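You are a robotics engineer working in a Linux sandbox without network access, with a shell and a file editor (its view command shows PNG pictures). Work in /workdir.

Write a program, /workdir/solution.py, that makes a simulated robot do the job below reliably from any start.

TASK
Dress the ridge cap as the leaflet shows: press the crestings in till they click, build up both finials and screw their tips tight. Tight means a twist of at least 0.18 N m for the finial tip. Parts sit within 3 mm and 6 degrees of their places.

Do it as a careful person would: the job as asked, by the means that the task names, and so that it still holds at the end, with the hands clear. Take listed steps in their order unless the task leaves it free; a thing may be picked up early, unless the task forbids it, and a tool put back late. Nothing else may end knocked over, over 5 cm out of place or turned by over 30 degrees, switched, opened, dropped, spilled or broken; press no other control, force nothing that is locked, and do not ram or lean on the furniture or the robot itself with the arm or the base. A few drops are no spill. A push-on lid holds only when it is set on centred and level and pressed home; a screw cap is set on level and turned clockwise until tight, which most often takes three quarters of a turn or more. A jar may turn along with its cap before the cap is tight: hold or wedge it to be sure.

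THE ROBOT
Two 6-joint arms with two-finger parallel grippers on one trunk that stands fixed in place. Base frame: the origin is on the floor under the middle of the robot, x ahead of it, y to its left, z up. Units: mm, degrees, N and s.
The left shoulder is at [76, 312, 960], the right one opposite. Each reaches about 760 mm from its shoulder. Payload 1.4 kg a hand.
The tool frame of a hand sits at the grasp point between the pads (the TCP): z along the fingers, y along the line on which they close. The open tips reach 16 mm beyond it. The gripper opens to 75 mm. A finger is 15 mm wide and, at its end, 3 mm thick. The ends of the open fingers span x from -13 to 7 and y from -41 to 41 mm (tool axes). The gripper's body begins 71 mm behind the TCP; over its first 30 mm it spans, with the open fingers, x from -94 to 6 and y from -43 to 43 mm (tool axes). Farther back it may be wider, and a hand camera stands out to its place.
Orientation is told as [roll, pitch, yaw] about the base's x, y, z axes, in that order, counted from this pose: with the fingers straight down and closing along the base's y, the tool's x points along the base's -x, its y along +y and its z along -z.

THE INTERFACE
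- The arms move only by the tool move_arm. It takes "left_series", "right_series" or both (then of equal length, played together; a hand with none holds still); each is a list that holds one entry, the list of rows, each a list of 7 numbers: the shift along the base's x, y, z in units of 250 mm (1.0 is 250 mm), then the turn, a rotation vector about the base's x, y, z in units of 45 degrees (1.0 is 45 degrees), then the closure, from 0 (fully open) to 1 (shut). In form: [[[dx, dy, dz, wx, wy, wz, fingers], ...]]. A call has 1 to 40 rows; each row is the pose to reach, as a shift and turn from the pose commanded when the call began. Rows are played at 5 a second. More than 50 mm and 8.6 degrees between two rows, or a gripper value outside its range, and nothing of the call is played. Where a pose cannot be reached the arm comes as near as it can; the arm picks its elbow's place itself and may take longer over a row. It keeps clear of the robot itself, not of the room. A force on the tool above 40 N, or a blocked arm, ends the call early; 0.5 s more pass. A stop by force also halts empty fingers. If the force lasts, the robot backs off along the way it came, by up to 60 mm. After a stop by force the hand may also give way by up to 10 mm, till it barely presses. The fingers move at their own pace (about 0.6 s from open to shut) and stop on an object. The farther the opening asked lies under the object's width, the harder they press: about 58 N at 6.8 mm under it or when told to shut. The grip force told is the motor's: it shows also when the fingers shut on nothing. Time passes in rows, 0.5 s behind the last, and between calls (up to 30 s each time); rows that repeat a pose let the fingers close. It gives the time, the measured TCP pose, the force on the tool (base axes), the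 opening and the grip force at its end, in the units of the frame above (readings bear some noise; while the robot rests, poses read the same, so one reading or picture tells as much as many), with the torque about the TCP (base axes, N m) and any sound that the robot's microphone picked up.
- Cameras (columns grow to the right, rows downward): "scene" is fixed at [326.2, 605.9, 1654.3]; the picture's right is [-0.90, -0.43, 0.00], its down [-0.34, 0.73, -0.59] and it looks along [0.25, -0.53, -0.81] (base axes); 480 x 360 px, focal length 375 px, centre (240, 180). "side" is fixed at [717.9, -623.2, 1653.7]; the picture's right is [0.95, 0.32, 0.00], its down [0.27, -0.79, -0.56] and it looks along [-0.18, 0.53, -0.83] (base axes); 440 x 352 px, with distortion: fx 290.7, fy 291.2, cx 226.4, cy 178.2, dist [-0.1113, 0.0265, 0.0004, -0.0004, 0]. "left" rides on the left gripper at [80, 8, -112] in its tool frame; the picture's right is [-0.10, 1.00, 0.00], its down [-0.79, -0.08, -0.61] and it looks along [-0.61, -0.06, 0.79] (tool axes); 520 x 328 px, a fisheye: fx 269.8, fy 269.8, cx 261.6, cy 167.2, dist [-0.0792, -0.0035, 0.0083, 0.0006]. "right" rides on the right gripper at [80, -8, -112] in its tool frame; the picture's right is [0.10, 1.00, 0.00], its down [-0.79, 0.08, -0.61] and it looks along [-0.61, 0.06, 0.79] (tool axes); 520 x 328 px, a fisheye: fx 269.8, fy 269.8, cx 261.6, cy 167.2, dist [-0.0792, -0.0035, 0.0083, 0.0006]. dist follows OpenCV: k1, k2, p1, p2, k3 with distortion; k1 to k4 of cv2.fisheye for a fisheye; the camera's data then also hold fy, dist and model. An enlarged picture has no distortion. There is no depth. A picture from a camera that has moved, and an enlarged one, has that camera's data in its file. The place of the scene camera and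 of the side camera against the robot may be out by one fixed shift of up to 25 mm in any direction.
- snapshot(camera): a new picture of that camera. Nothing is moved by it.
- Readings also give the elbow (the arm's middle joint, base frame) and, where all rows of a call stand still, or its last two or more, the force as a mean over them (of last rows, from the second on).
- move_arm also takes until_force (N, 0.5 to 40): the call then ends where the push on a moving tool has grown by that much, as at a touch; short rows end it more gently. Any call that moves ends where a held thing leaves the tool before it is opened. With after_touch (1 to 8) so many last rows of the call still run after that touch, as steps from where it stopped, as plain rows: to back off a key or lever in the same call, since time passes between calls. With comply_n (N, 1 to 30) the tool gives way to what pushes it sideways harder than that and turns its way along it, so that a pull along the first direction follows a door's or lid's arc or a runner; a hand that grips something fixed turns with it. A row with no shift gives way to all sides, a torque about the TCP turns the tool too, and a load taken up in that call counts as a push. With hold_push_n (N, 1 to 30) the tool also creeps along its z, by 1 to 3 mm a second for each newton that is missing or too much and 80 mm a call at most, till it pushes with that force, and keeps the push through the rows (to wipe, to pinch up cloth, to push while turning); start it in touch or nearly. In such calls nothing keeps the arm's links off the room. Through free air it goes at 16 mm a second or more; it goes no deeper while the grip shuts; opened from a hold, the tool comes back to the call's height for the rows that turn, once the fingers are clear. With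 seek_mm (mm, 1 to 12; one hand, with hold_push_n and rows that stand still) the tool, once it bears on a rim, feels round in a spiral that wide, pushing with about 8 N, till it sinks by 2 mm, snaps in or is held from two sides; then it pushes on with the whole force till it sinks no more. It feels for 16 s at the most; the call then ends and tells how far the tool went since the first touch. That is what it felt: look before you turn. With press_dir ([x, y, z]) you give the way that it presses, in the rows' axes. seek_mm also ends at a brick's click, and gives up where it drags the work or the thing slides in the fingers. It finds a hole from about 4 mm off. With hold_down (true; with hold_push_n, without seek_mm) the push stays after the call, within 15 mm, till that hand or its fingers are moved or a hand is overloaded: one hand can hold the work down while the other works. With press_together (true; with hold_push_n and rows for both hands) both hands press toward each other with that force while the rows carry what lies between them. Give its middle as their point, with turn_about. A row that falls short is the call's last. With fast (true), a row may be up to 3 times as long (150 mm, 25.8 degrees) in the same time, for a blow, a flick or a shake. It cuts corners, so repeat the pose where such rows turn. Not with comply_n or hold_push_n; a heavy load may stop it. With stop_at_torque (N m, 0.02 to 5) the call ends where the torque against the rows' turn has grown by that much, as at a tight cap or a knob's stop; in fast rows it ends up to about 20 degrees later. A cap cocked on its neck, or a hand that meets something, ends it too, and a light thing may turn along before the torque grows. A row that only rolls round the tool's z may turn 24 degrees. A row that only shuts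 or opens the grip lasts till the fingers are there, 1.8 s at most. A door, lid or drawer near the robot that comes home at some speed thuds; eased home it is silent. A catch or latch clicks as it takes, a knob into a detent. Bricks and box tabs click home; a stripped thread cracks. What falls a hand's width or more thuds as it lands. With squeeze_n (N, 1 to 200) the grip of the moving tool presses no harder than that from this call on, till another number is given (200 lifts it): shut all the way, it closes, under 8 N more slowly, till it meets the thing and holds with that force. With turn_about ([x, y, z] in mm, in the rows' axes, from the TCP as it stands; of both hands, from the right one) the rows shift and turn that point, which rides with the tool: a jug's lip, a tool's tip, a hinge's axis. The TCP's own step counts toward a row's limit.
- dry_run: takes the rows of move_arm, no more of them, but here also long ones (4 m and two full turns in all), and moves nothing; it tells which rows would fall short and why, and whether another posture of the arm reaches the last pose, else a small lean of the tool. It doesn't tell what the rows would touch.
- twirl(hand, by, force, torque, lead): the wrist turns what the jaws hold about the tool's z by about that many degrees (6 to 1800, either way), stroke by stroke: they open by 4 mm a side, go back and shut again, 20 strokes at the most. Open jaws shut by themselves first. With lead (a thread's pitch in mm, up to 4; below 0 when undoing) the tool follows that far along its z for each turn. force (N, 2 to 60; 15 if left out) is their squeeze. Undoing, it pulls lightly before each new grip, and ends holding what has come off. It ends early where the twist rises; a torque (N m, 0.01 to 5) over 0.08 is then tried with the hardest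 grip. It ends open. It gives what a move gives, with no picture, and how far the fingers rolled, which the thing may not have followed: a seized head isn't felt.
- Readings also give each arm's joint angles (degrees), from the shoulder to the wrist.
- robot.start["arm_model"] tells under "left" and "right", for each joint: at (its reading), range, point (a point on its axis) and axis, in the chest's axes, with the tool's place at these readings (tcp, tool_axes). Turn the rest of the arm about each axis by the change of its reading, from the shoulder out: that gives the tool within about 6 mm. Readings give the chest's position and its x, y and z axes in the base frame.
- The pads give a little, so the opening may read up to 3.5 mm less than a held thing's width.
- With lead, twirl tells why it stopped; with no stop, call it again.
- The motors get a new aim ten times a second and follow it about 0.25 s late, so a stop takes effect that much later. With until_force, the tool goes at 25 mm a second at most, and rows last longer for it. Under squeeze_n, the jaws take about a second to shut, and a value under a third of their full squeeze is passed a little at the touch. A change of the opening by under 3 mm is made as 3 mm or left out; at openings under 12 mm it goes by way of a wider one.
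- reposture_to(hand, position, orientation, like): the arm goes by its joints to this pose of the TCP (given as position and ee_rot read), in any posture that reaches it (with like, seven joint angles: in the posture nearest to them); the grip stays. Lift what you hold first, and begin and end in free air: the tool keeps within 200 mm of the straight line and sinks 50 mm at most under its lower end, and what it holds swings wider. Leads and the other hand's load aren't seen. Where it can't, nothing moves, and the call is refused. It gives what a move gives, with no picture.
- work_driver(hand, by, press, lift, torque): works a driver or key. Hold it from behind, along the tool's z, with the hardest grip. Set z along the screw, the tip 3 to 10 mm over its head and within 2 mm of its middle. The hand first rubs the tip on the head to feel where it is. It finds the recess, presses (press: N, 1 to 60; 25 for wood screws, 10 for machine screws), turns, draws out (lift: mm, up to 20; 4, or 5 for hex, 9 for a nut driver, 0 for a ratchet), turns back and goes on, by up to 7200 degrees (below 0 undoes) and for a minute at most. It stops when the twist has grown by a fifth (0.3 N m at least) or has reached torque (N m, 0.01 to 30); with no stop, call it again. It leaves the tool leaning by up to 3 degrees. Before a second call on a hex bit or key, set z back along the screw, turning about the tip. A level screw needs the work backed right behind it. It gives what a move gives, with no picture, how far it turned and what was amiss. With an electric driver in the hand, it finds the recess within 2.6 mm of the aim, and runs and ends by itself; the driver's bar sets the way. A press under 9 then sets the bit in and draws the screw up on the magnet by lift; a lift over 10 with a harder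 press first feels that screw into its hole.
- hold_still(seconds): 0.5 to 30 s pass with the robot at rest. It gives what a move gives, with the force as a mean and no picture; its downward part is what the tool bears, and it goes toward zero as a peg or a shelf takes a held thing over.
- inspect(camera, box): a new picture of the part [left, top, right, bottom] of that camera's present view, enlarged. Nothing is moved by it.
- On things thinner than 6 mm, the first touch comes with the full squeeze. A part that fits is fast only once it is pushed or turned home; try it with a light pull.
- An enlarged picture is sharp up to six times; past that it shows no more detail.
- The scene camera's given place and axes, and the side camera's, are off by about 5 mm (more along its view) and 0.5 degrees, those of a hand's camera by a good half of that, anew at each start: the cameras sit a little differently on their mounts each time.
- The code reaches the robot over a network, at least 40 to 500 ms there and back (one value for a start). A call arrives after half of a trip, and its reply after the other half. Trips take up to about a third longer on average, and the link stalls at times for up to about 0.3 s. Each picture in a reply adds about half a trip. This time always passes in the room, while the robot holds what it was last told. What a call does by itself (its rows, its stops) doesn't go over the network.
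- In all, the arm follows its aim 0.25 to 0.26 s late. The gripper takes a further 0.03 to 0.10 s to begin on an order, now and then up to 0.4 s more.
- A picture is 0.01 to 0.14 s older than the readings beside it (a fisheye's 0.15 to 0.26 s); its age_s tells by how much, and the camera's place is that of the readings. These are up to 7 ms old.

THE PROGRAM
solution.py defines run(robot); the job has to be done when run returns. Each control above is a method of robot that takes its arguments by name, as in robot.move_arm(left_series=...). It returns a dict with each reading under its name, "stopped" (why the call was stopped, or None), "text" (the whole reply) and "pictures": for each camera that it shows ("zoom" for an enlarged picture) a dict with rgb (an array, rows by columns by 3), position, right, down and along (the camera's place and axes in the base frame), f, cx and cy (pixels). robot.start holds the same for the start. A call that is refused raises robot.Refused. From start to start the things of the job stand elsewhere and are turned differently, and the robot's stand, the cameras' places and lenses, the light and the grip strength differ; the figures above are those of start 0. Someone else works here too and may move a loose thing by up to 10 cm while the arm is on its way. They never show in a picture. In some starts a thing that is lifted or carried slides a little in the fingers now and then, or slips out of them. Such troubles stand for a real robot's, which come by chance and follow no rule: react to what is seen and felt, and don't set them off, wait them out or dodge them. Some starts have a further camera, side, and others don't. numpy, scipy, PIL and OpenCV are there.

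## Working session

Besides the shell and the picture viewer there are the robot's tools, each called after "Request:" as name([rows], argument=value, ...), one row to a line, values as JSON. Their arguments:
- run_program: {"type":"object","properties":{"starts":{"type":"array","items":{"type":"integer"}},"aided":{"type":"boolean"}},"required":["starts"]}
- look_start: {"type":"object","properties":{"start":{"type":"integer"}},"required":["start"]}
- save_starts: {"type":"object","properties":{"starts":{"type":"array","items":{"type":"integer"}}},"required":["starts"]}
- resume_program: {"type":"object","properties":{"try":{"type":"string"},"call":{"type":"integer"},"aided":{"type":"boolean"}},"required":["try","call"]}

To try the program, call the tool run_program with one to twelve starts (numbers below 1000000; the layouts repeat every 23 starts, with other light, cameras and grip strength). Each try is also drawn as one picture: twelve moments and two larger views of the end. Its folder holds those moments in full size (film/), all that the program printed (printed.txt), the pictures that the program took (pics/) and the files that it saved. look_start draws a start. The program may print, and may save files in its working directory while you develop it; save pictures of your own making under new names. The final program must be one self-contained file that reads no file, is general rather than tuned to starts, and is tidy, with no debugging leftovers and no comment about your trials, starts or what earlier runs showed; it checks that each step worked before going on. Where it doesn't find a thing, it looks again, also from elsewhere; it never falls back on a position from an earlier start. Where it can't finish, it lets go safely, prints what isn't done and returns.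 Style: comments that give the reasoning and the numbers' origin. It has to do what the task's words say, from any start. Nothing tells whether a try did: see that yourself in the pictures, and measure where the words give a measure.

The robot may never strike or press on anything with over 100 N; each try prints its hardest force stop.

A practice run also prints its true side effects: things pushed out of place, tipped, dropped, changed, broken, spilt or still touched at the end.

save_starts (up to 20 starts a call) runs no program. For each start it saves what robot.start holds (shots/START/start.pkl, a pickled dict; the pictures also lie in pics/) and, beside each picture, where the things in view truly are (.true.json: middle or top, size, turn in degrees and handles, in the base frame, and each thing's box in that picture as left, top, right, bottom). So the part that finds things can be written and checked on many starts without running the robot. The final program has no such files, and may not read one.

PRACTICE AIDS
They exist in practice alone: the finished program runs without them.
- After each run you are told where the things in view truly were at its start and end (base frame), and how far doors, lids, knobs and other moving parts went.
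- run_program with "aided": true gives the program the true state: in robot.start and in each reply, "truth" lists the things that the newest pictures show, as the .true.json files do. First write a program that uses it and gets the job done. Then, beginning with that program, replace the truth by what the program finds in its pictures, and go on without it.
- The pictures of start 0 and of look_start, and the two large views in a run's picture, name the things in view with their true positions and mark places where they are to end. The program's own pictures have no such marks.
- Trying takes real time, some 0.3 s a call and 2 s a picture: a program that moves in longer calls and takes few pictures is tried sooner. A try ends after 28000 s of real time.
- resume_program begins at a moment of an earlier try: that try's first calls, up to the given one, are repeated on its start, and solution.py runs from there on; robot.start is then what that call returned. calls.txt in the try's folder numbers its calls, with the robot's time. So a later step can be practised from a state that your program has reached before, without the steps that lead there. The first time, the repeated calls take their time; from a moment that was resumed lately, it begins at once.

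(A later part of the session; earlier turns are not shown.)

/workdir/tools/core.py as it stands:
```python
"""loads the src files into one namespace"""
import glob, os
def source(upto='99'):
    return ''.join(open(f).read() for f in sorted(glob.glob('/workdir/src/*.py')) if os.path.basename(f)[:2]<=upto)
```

```bash
cd /workdir; cat src/60_eyes.py src/70_survey.py
```

```text
# ---------------------------------------------------------------- seeing

def twist_rates(T):
    """Turns a small motion in the frame T into one about the camera's origin, in its axes."""
    R = T[:3, :3]
    return np.block([[R, np.radians(np.cross(T[:3, 3], R.T)).T], [np.zeros((3, 3)), R]])


def pixel_rates(view, outline):
    """How the outline's pixels move with a small motion in the camera's frame: points x 2 x 6."""
    shifts = np.stack([view.pixels(outline.points + 0.01 * e) - outline.at for e in np.eye(3)], -1) / 0.01
    return np.concatenate([shifts, np.radians(np.cross(outline.points[:, None], shifts))], -1)


class Look:
    """The pictures that one hand takes from one pose, and what follows from them."""

    def __init__(self, arm, things):
        self.arm, self.belief, self.things = arm, arm.belief, things
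        self.wide = View(arm.robot.snapshot(camera=arm.name)["pictures"][arm.name])
        self.views = [self.wide]
        arm.note_pose(self.wide.told_pose @ inverse(arm.told_mount), arm.q)
        self.torques = arm.weight_torques(arm.q)
        # Any move takes up the joints' play anew, and a long one changes all of their wander.
        kept = np.exp(-0.15 * (arm.unseen > 0.05) - arm.unseen.max() / 25)
        self.belief.fade(arm.wander, WANDER, kept)
        self.belief.fade(arm.sway, SWAY, np.full(3, kept.min()))
        arm.unseen = np.zeros(6)
        self.quality, self.seen = {}, {}

    def camera(self, mean=None):
        mean = self.belief.mean if mean is None else mean
        tool = self.arm.true_chain(self.arm.q, mean, self.torques)[0]
        return tool @ self.arm.told_mount @ nudge(mean[self.arm.mount])

    def layout(self, mean):
        """For each thing and finger: its shape, its pose in the camera's frame, and how that
        pose moves with the belief. Also the solids of the hand that screen them."""
        arm = self.arm
        tool, points, axes = arm.true_chain(arm.q, mean, self.torques)
        hand = inverse(arm.told_mount @ nudge(mean[arm.mount]))
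        room = hand @ inverse(tool)
        on_hand = np.zeros((6, len(mean)))
        on_hand[:, arm.mount] = -np.eye(6)
        axes = axes @ room[:3, :3].T
        joints = -np.vstack([np.radians(np.cross(apply(room, points), axes)).T, axes.T])
        in_room = on_hand.copy()
        for slot, factor in ((arm.offset, 1), (arm.wander, 1), (arm.sag, self.torques), (arm.play, arm.way)):
            in_room[:, slot] = joints * factor
        in_room[:3, arm.base] = in_room[:3, arm.sway] = -room[:3, :3]

        items = {}
        for thing in self.things:
            if thing.holder in (None, arm):
                frame, rates = (hand, on_hand.copy()) if thing.holder else (room, in_room.copy())
                T = frame @ thing.at(mean)
                rates[:, thing.slot] = twist_rates(pose(T[:3, 3], (frame @ thing.guess)[:3, :3]))
                items[thing] = thing.shape, T, rates
        screens = {"palm": (PALM, hand)}
        for side in (1, -1):
            T = hand @ pose((0, side * arm.width / 2, 0))
            items[side], screens[side] = (FINGERS[side], T, on_hand), (FINGER_SCREENS[side], T)
        screens.update({key: item[:2] for key, item in items.items() if key not in screens})
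        return items, screens

    def outlines(self, views, targets, mean, most=300):
        items, screens = self.layout(mean)
        for view in views:
            for target in targets:
                shape, T, rates = items[target]
                if view.shows(apply(T, shape.corners), -60).any():
                    others = [solid for key, solid in screens.items() if key != target]
                    outline = contour(view, shape, T, others, most)
                    if len(outline.at) >= 8:
                        yield view, target, outline, rates

    def enlarge(self, point, half):
        """Takes an enlarged picture of what lies within half mm of a point of the room."""
        point = apply(inverse(self.camera()), point)
        size = self.wide.size
        reach = np.clip(half * self.wide.focal[0] / np.linalg.norm(point), 44, size[1] / 2 - 1)
        middle = np.clip(self.wide.pixels(point), reach, size - reach)
        box = np.r_[middle - reach, middle + reach].astype(int).tolist()
        self.views.append(View(self.arm.robot.inspect(camera=self.arm.name, box=box)["pictures"]["zoom"]))
        return self.views[-1]

    def search(self, view, targets, draws=3000, finest=1, boldness=1.0):
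        """Searches all that the belief allows for the best match of the outlines with the edges.

        It breeds from the best of many random draws, on ever finer edge maps. Returns the belief's
        mean for the best match, and its score.
        """
        mean = self.belief.mean
        found = list(self.outlines([view], targets, mean, 100))
        if not found:
            return mean, 0.0
        thin = slice(None, None, 1 + sum(len(outline.at) for _, _, outline, _ in found) // 250)
        at, normals, sign = (np.concatenate([getattr(outline, field) for _, _, outline, _ in found])[thin]
                             for field in ("at", "normals", "sign"))
        root = np.linalg.cholesky(self.belief.cov) * boldness
        moves = np.concatenate([pixel_rates(view, outline) @ (rates @ root)
                                for _, _, outline, rates in found])[thin]
        # Only the few mixes of unknowns that move the outlines most are searched.
        U, spread, mixes = np.linalg.svd(moves.reshape(2 * len(at), -1), full_matrices=False)
        moves, mixes = (U[:, :7] * spread[:7]).T.astype(np.float32), mixes[:7]
        spread = spread[:7] / np.sqrt(len(at))
        way = np.round(np.arctan2(normals[:, 1], normals[:, 0]) / (np.pi / 8)).astype(int)
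        layer = np.where(sign == 0, 16 + way % 8, (way + 8 * (sign > 0)) % 16)

        random = np.random.default_rng(0)
        crowd = random.normal(size=(draws, len(spread)))
        shrink = max(finest, 2 ** int(np.log2(max(np.linalg.norm(spread) / 6, 1))))
        while shrink >= finest:
            maps = view.edge_maps(shrink)
            for _ in range(4):
                P = ((crowd.astype(np.float32) @ moves).reshape(len(crowd), -1, 2) + at + 0.5) / shrink
                P = np.clip(P.astype(np.int32), 0, np.array(maps.shape[:0:-1]) - 1)
                score = maps[layer, P[..., 1], P[..., 0]].mean(1) - 0.004 * (crowd ** 2).sum(1)
                best = crowd[np.argsort(-score)[:max(draws // 100, 15)]]
                scatter = 0.5 / np.hypot(spread / (1.5 * shrink), 2)
                young = np.repeat(best, 12, 0)
                crowd = np.vstack([best, young + random.normal(size=young.shape) * scatter])
            shrink //= 2
        return mean + root @ (best[0] @ mixes), score.max()

    def refine(self, views, targets, mean, reaches=(6, 4, 3, 2)):
        """Draws the outlines onto the nearest edges, sought within ever fewer pixels.

        Returns the new mean and covariance. self.quality then tells for each target which share
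        of its outline lies on an edge, and self.seen how many points that was judged by.
        """
        prior = np.linalg.inv(self.belief.cov)
        for reach in reaches:
            H, pull = prior.copy(), prior @ (self.belief.mean - mean)
            hits, self.seen = dict.fromkeys(targets, 0.0), dict.fromkeys(targets, 0.0)
            for view, target, outline, rates in self.outlines(views, targets, mean):
                # The shapes are right to about 0.15 mm and the edges to about half a pixel.
                grain = max(0.55, 0.15 * view.focal[0] / np.linalg.norm(outline.points, axis=1).mean())
                offset, strength = view.edge_offsets(outline.at, outline.normals, outline.sign,
                                                     round(reach * grain / 0.55))
                sigma = grain * max(1, reach / 2)
                weight = np.clip((strength - 0.5) / 3, 0, 1) / (1 + (offset / sigma) ** 2) ** 2
                # Neighbouring points share their errors, so a long outline counts for few of them.
                weight *= min(0.5, 30 / len(offset)) / sigma ** 2
                J = (pixel_rates(view, outline) * outline.normals[..., None]).sum(1)
                H += rates.T @ (J.T * weight @ J) @ rates
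                pull += rates.T @ (J.T @ (weight * offset))
                worth = np.where(outline.sign, 1, 0.4)
                hits[target] += worth @ ((np.abs(offset) < 2 * grain) & (strength > 1))
                self.seen[target] += worth.sum()
            cov = np.linalg.inv(H)
            mean = mean + cov @ pull
        self.quality = {target: hits[target] / max(self.seen[target], 1) for target in targets}
        return mean, (cov + cov.T) / 2

    def accept(self, views, targets, mean, reaches=(6, 4, 3, 2)):
        self.belief.mean, self.belief.cov = self.refine(views, targets, mean, reaches)

    def on_level(self, pixels, height):
        """The points at that height over the table which pixels of the wide picture show."""
        camera = self.camera()
        rays = self.wide.rays(pixels) @ camera[:3, :3].T
        return camera[:3, 3] + rays * (TABLE + height - camera[2, 3]) / np.minimum(rays[..., 2:], -0.05)

    def masks(self):
        """Which pixels of the wide picture are white, which dark, and which show the work area
        with nothing known in front of it."""
        pixels = np.stack(np.meshgrid(*[np.arange(n) for n in self.wide.size]), -1)
        points = self.on_level(pixels, 0)
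        free = (points[..., 0] > 400) & (points[..., 0] < 950) & (np.abs(points[..., 1]) < 680)
        points = apply(inverse(self.camera()), points)
        free &= self.wide.shows(points)
        screened = hidden(points[::2, ::2].reshape(-1, 3), self.layout(self.belief.mean)[1].values())
        screened = screened.reshape(free[::2, ::2].shape).astype(np.uint8)
        free &= cv2.resize(cv2.dilate(screened, np.ones((5, 5))), self.wide.size) == 0
        rgb = cv2.GaussianBlur(self.wide.rgb, (0, 0), 0.7).astype(float)
        # Most of the work area is bare mat. The parts are about twice or half as bright.
        mat = np.median(rgb[free], 0) if free.any() else np.full(3, 128)
        white = rgb.min(2) > 1.42 * mat.min()
        return white, rgb.max(2) < 0.62 * mat.max(), free

# ---------------------------------------------------------------- finding the things

# Places of the tool (x, y to the arm's side, z, lean, bearing to the arm's side) from which its
# camera overlooks its half of the table. All are well above the rods and the leaflet.
LOOKOUTS = [(470, 150, 1010, 22, 0), (385, 160, 1000, 15, 0), (385, 400, 1000, 15, 0),
            (530, 400, 1000, 27, 0), (500, 300, 1010, 25, -25), (480, 500, 1000, 25, 30)]
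PARKED = (330, 480, 1020, 30, 25)
SURE = 0.55          # this share of an outline on edges proves a thing; wrong shapes reach 0.4


def beside(arm, x, y, z, lean, bearing):
    return pose((x, arm.side * y, z), hand_axes(lean, arm.side * bearing))


class Trouble(Exception):
    """A step can't be done as things stand."""


class Bench:
    """The arms, and the things on the table as far as they have been found."""

    def __init__(self, robot):
        self.belief = Belief()
        self.arms = [Arm(robot, name, self.belief) for name in ("left", "right")]
        self.ridge = Thing(self.belief)
        self.spare = [Thing(self.belief) for _ in range(2 * len(HEIGHT) + 1)]
        self.things = []

    def look(self, arm):
        """Takes a wide picture and fits the arm and the known things to it."""
        look = Look(arm, self.things)
        for thing in self.things:
            self.belief.loosen(thing.slot, thing.doubts(0.1, 0.03, 0.02, 0.05))
        targets = [thing for thing in self.things if thing.holder is None]
        look.accept([look.wide], targets, look.search(look.wide, targets)[0])
        return look

    def calibrate(self, arm):
        """Finds from the open fingers how the camera sits on the hand."""
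        look = Look(arm, [])
        mean = look.search(look.wide, [1, -1])[0]
        look.accept([look.wide], [1, -1], mean)
        for side in (1, -1):
            look.enlarge(apply(arm.tool(), (0, side * arm.width / 2, -5)), 35)
        look.accept(look.views, [1, -1], self.belief.mean)
        return min(look.quality.values()) > 0.5

    def find_ridge(self, arm):
        """Looks for a white bar of the ridge's size, and proves it by the ridge's outline."""
        look = Look(arm, self.things)
        white, _, free = look.masks()
        cell = 5
        grid = np.stack(np.meshgrid(np.arange(400, 950, cell), np.arange(-500, 500, cell), TABLE + 30), -1)[:, :, 0]
        at = look.wide.pixels(apply(inverse(look.camera()), grid)).astype(np.float32)
        plan = cv2.remap(((white - 0.4) * free).astype(np.float32), at[..., 0], at[..., 1], cv2.INTER_LINEAR)
        around = np.stack(np.meshgrid(*[np.arange(-40, 41) * cell] * 2, 0), -1)[:, :, 0]
        guesses = []
        for yaw in range(0, 180, 6):
            beyond = (np.abs(apply(standing(0, 0, 0, -yaw), around)[..., :2]) - (152, 48)).max(-1)
            inside, outside = beyond < 0, (beyond > 10) & (beyond < 35)
            match = cv2.filter2D(plan, -1, inside / inside.sum() - outside / outside.sum(),
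                                 borderType=cv2.BORDER_CONSTANT)
            guesses.append((match.max(), *grid.reshape(-1, 3)[match.argmax(), :2], yaw))
        ridge, results = self.ridge, []
        ridge.kind = "ridge"
        look.things = [ridge]
        for _, x, y, yaw in sorted(guesses)[-4:]:
            ridge.put(standing(x, y, TABLE, yaw), 20, 0.1, 0.05, 5)
            mean = look.refine([look.wide], [ridge], look.search(look.wide, [ridge], 20000)[0],
                               (10, 8, 6, 4, 3, 2))[0]
            results.append((look.quality[ridge], len(results), ridge.guess, mean))
        quality, _, guess, mean = max(results)
        if quality > 0.45:
            ridge.put(guess, 20, 0.1, 0.05, 5)
            look.accept([look.wide], [ridge], mean, (3, 2))
            self.things.append(ridge)
        return quality > 0.45

    def identify(self, look, pixel):
        """Tries every part's shape on an enlarged picture of a spot, and keeps one that fits."""
        view = look.enlarge(look.on_level(pixel, 25), 65)
        thing, trials = self.spare[-1], []
        look.things = self.things + [thing]

        def suppose(kind, yaw):
            thing.kind = kind
            foot = RACK_TOP if kind in CRESTINGS else 0
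            R = turn((0, 0, yaw))
            x, y, _ = look.on_level(pixel, foot + 0.4 * HEIGHT[kind]) - R @ thing.shape.middle
            thing.put(pose((x, y, TABLE + foot), R), 9, 1, 0.2, 10)

        for kind in HEIGHT:
            for yaw in range(0, 360 if kind == "hood" else 180 if kind in CRESTINGS else 1, 30):
                suppose(kind, yaw)
                trials.append((look.search(view, [thing], 800, finest=4)[1], kind, yaw))
        results = []
        for _, kind, yaw in sorted(trials)[-4:]:
            suppose(kind, yaw)
            mean = look.refine([view], [thing], look.search(view, [thing], finest=2)[0], (8, 6, 4, 3, 2))[0]
            results.append((look.quality[thing] * (look.seen[thing] > 40), kind, yaw, len(results), mean))
        quality, kind, yaw, _, mean = max(results)
        look.things = self.things
        if quality < SURE:
            return None
        suppose(kind, yaw)
        self.things.append(self.spare.pop())
        look.accept([view], [thing], mean, (3, 2))
        # There are two of each kind, so a third, or one on the same spot, was known before.
        twins = [other for other in self.things if other.kind == kind and other is not thing]
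        apart = {other: np.linalg.norm(other.at()[:3, 3] - thing.at()[:3, 3])
                 for other in twins if not other.fitted and not other.holder}
        if apart and (len(twins) > 1 or min(apart.values()) < 25):
            self.forget(min(apart, key=apart.get))
        elif len(twins) > 1:
            self.forget(thing)
        return thing

    def forget(self, thing):
        self.things.remove(thing)
        self.spare.append(thing)

    def discover(self, look):
        """Identifies the white and the dark spots of the wide picture that nothing explains."""
        white, dark, free = look.masks()
        spots = ((white | dark) & free).astype(np.uint8)
        eye = look.camera()[:3, 3]
        # The leaflet is one large patch once its print is bridged.
        count, labels, stats, middles = cv2.connectedComponentsWithStats(
            cv2.morphologyEx(spots, cv2.MORPH_CLOSE, np.ones((3, 3))))
        scale = np.linalg.norm(look.on_level(middles[1:], 25) - eye, axis=1) / look.wide.focal[0]
        area = np.r_[0, stats[1:, cv2.CC_STAT_AREA] * scale ** 2]
        spots &= ((area > 200) & (area < 12000))[labels]
        for _ in range(16):
            depth = cv2.distanceTransform(spots, cv2.DIST_L2, 3)
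            if depth.max() < 2.5:
                break
            pixel = np.array(np.unravel_index(depth.argmax(), depth.shape)[::-1], float)
            scale = np.linalg.norm(look.on_level(pixel, 25) - eye) / look.wide.focal[0]
            patch = np.argwhere(spots & (labels == labels.flat[depth.argmax()]))[:, ::-1]
            for _ in range(3):
                near = patch[np.linalg.norm(patch - pixel, axis=1) * scale < 45]
                pixel = near.mean(0)
            if len(near) * scale ** 2 > 200 and scale < 2.2 and self.identify(look, pixel):
                spots &= look.masks()[2]
                near = near[np.linalg.norm(near - pixel, axis=1) * scale < 10]
            spots[near[:, 1], near[:, 0]] = 0

    def missing(self):
        return [kind for kind in HEIGHT if sum(thing.kind == kind for thing in self.things) < 2]

    def survey(self):
        for arm in self.arms:
            for k, lookout in enumerate(LOOKOUTS):
                if k >= 4:
                    break
                arm.go(beside(arm, *lookout), step=40, width=OPEN)
                if k == 0:
                    self.calibrate(arm)
                if self.ridge not in self.things and not self.find_ridge(arm):
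                    continue
                self.discover(self.look(arm))
            arm.go(beside(arm, *PARKED), step=40)
```

```bash
cd /workdir; cat tools/hooks.py tools/offline.py tools/x2.py tools/armfit.py tools/mont.py
```

```text
# ---- development hooks
import pickle, time, os, traceback, copy
np.set_printoptions(precision=2, suppress=True, linewidth=200)
DEV = dict(n=0, t0=time.time(), truth=[], looks=[], moves=[], t=0)
_lf = open('log.txt', 'w')
def log(*a):
    print('[%d %.0fs]' % (DEV['n'], time.time() - DEV['t0']), *a, file=_lf, flush=True)
class Proxy:
    def __init__(s, r): s._r = r; s.start = r.start; s.Refused = r.Refused; DEV['truth0'] = r.start.get('truth')
    def __getattr__(s, name):
        f = getattr(s._r, name)
        def g(**k):
            r = f(**k); DEV['n'] += 1
            if r.get('truth'): DEV['truth'] = r['truth']
            for p in r.get('pictures', {}).values(): p['n'] = DEV['n']
            if r.get('stopped'): log('STOPPED', r['text'][:300])
            if name == 'move_arm':
                extra = {a: b for a, b in r.items() if not a.startswith(('left_', 'right_', 'chest', 'left joints', 'right joints')) and a not in ('t', 'text', 'stopped', 'pictures', 'truth')}
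                if extra: log('EXTRA', extra)
            return r
        return g
_vi = View.__init__
def _v(self, p): _vi(self, p); self.n = p.get('n', 0); self.pic = {k: v for k, v in p.items() if k != 'rgb'}
View.__init__ = _v
def nm(t): return t.kind if isinstance(t, Thing) else 'f%d' % t
def overlay(look, view, targets, tag=''):
    im = view.rgb[..., ::-1].copy(); k = 2 if view.fisheye is not None else 1
    im = cv2.resize(im, None, fx=k, fy=k, interpolation=cv2.INTER_CUBIC)
    for v, t, o, _ in look.outlines([view], targets, look.belief.mean):
        off, st = view.edge_offsets(o.at, o.normals, o.sign, 3)
        for p, a, b in zip(o.at, off, st):
            cv2.circle(im, tuple(np.round(((p + .5) * k - .5) * 8).astype(int)), 8, (0, 200, 0) if abs(a) < 1.5 and b > 1 else (0, 0, 255), -1, cv2.LINE_AA, 3)
    cv2.imwrite('o%04d%s.jpg' % (view.n, tag), im)
_acc = Look.accept
def _a(self, views, targets, mean, *a, **k):
    arm = self.arm
    rec = dict(arm=arm.name, q=arm.q, way=arm.way, width=arm.width, mean0=self.belief.mean.copy(), mean1=mean.copy(), views=[(v.n, v.pic) for v in views],
               things=[(t.kind, t.slot, t.guess, t.holder and t.holder.name, t in targets) for t in self.things], told_mount=arm.told_mount, sig0=np.sqrt(np.diag(self.belief.cov)))
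    before = arm.tool(); r = _acc(self, views, targets, mean, *a, **k); after = arm.tool()
    rec.update(mean=self.belief.mean.copy(), tool=after, quality={nm(t): self.quality[t] for t in targets}); DEV['looks'].append(rec)
    log('  fit', arm.name[0], [v.n for v in views], 'd', after[:3, 3] - before[:3, 3], turn_of(after @ inverse(before)),
        ' '.join('%s:%.2f/%d' % (nm(t), self.quality[t], self.seen[t]) for t in targets if self.seen[t]))
    for v in views: overlay(self, v, targets)
    return r
Look.accept = _a
def truth_of(t, truth=None):
    T = t.at() if t.holder is None else t.holder.tool() @ t.at(); best = None
    for d in truth or DEV['truth']:
        if t.kind in d['name']:
            lo, hi = t.shape.corners.min(0), t.shape.corners.max(0)
            if t.kind in CRESTINGS: lo[2] = -TENON
            e = apply(T, (lo + hi) / 2) - d['centre']
            if best is None or np.linalg.norm(e) < np.linalg.norm(best[0]): best = e, d
    return best
def report(b, truth=None):
    for t in b.things:
        T = t.at(); r = truth_of(t, truth)
        log('   ', t.kind, T[:3, 3], 'yaw %.1f' % heading(T[:3, 0]), '' if r is None or np.linalg.norm(r[0]) > 60 else ('err', r[0], r[1]['yaw']))
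    for a in b.arms:
        m = b.belief.mean; log(a.name, 'off', m[a.offset], 'sag', m[a.sag], 'play', m[a.play], 'base', m[a.base], 'mount', m[a.mount], 'lead', a.lead.ravel())
def dump(b=None):
    pickle.dump(DEV['looks'], open('looks.pkl', 'wb'))
import sys, os; sys.path.insert(0,'/workdir/tools'); os.environ['OMP_NUM_THREADS']='1'
import core, pickle, json
exec(core.source())
from mont import mont
np.set_printoptions(precision=2,suppress=True,linewidth=200)
class Fake:
    def __init__(s,n=0): s.start=pickle.load(open(f'/workdir/shots/{n}/start.pkl','rb'))
def run(robot):
    WANDER[:] = [.7, .7, .7, 1, 1, 1]; SWAY[:] = 2
    b = Bench(Proxy(robot)); rng = np.random.default_rng(1)
    try:
        b.survey(); report(b, DEV['truth0'])
        for arm in b.arms:
            k = 0
            while k < 26:
                lean = rng.uniform(20, 60); T = beside(arm, rng.uniform(430, 660), rng.uniform(30, 450), rng.uniform(950, 990), lean, rng.uniform(-45, 25))
                if k % 2: T = beside(arm, rng.uniform(400, 520), rng.uniform(50, 400), rng.uniform(900, 930), lean, rng.uniform(-35, 15))
                q, miss = arm.joints_for(T)
                if miss > .1 or arm.room_in_joints(q) < 6 or q[2] < 15: continue
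                k += 1
                arm.go(raised(arm.tool(), max(0, 960 - arm.tool()[2, 3])), raised(T, max(0, 960 - T[2, 3])), T, step=45)
                b.look(arm)
            arm.go(raised(arm.tool(), 50), beside(arm, *PARKED), step=45)
    finally:
        report(b, DEV['truth0']); dump()
    print('missing', b.missing(), round(time.time() - DEV['t0']))
    pickle.dump([(t.kind, t.at()) for t in b.things], open('layout.pkl', 'wb'))
    pickle.dump({k: v for k, v in robot.start.items()}, open('start.pkl', 'wb'))
exec(open('/workdir/tools/offline.py').read())
from scipy.optimize import least_squares
def data(run):
    f=Fake(); f.start=pickle.load(open(run+'/start.pkl','rb')); b=Bench(f); out={}
    L=pickle.load(open(run+'/looks.pkl','rb')); lay=pickle.load(open(run+'/layout.pkl','rb'))
    for r in L[::1]:
        if not r['views'][0][1].get('model') or 'ridge' not in r['quality'] or len(r['things'])<10: continue
        # re-express in the frame of the final ridge
        k,slot,guess,_,_=r['things'][0]; T=guess@nudge(r['mean'][slot])
        out.setdefault(r['arm'],[]).append((r['q'],r['way'],standing(670,-50,740,90)@inverse(T)@r['tool']))
    return b,out
def feats(a,q,way,model):
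    tau=a.weight_torques(q); F=[np.eye(6)]
    if 's' in model: F.append(np.diag(tau)[:,1:5])
    if 'p' in model: F.append(np.diag(way))
    if 'g' in model: F.append(np.diag(np.tanh(tau/0.15))[:,3:])
    if 'k' in model: F.append(np.diag((q-[0,35,65,40,90,0])/50))
    return np.hstack(F)
for run in sys.argv[1:]:
    b,D=data(run)
    for a in b.arms:
        d=D[a.name]
        for model in ('','s','sp','spg','spk'):
            F=[feats(a,q,w,model) for q,w,T in d]; n=F[0].shape[1]
            def res(x,raw=False):
                o=[]
                for f,(q,w,T) in zip(F,d):
                    P=nudge(x[n:n+6])@a.chain(q+f@x[:n])[0]@pose(x[n+6:])
                    o.append(np.r_[T[:3,3]-P[:3,3],turn_of(T@inverse(P))])
                if raw: return np.array(o)
                return np.r_[(np.array(o)*[1,1,1,5,5,5]).ravel(),x[:n]/3,x[n:n+6]/[3,3,3,.1,.1,.3],x[n+6:]/1]
            x=least_squares(res,np.zeros(n+9),loss='soft_l1').x
            print(run[-6:],a.name,model.ljust(4),res(x,True).std(0),'' if model not in('sp','spk') else '\n      '+str(x))
import sys, cv2, numpy as np
def mont(files, out, cols=2, scale=1.0, label=True):
    ims=[]
    for f in files:
        im=cv2.imread(f) if isinstance(f,str) else f
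        if scale!=1: im=cv2.resize(im,None,fx=scale,fy=scale,interpolation=cv2.INTER_CUBIC if scale>1 else cv2.INTER_AREA)
        if label and isinstance(f,str):
            im=im.copy(); cv2.putText(im,'/'.join(f.split('/')[-3:]).replace('pics/','').replace('.png',''),(3,12),0,0.4,(0,255,255),1)
        ims.append(im)
    h=max(i.shape[0] for i in ims); w=max(i.shape[1] for i in ims)
    rows=(len(ims)+cols-1)//cols
    o=np.zeros((rows*h,cols*w,3),np.uint8)
    for k,i in enumerate(ims):
        o[k//cols*h:k//cols*h+i.shape[0],k%cols*w:k%cols*w+i.shape[1]]=i
    cv2.imwrite(out,o)
if __name__=='__main__':
    mont(sys.argv[4:],sys.argv[1],int(sys.argv[2]),float(sys.argv[3]))
```

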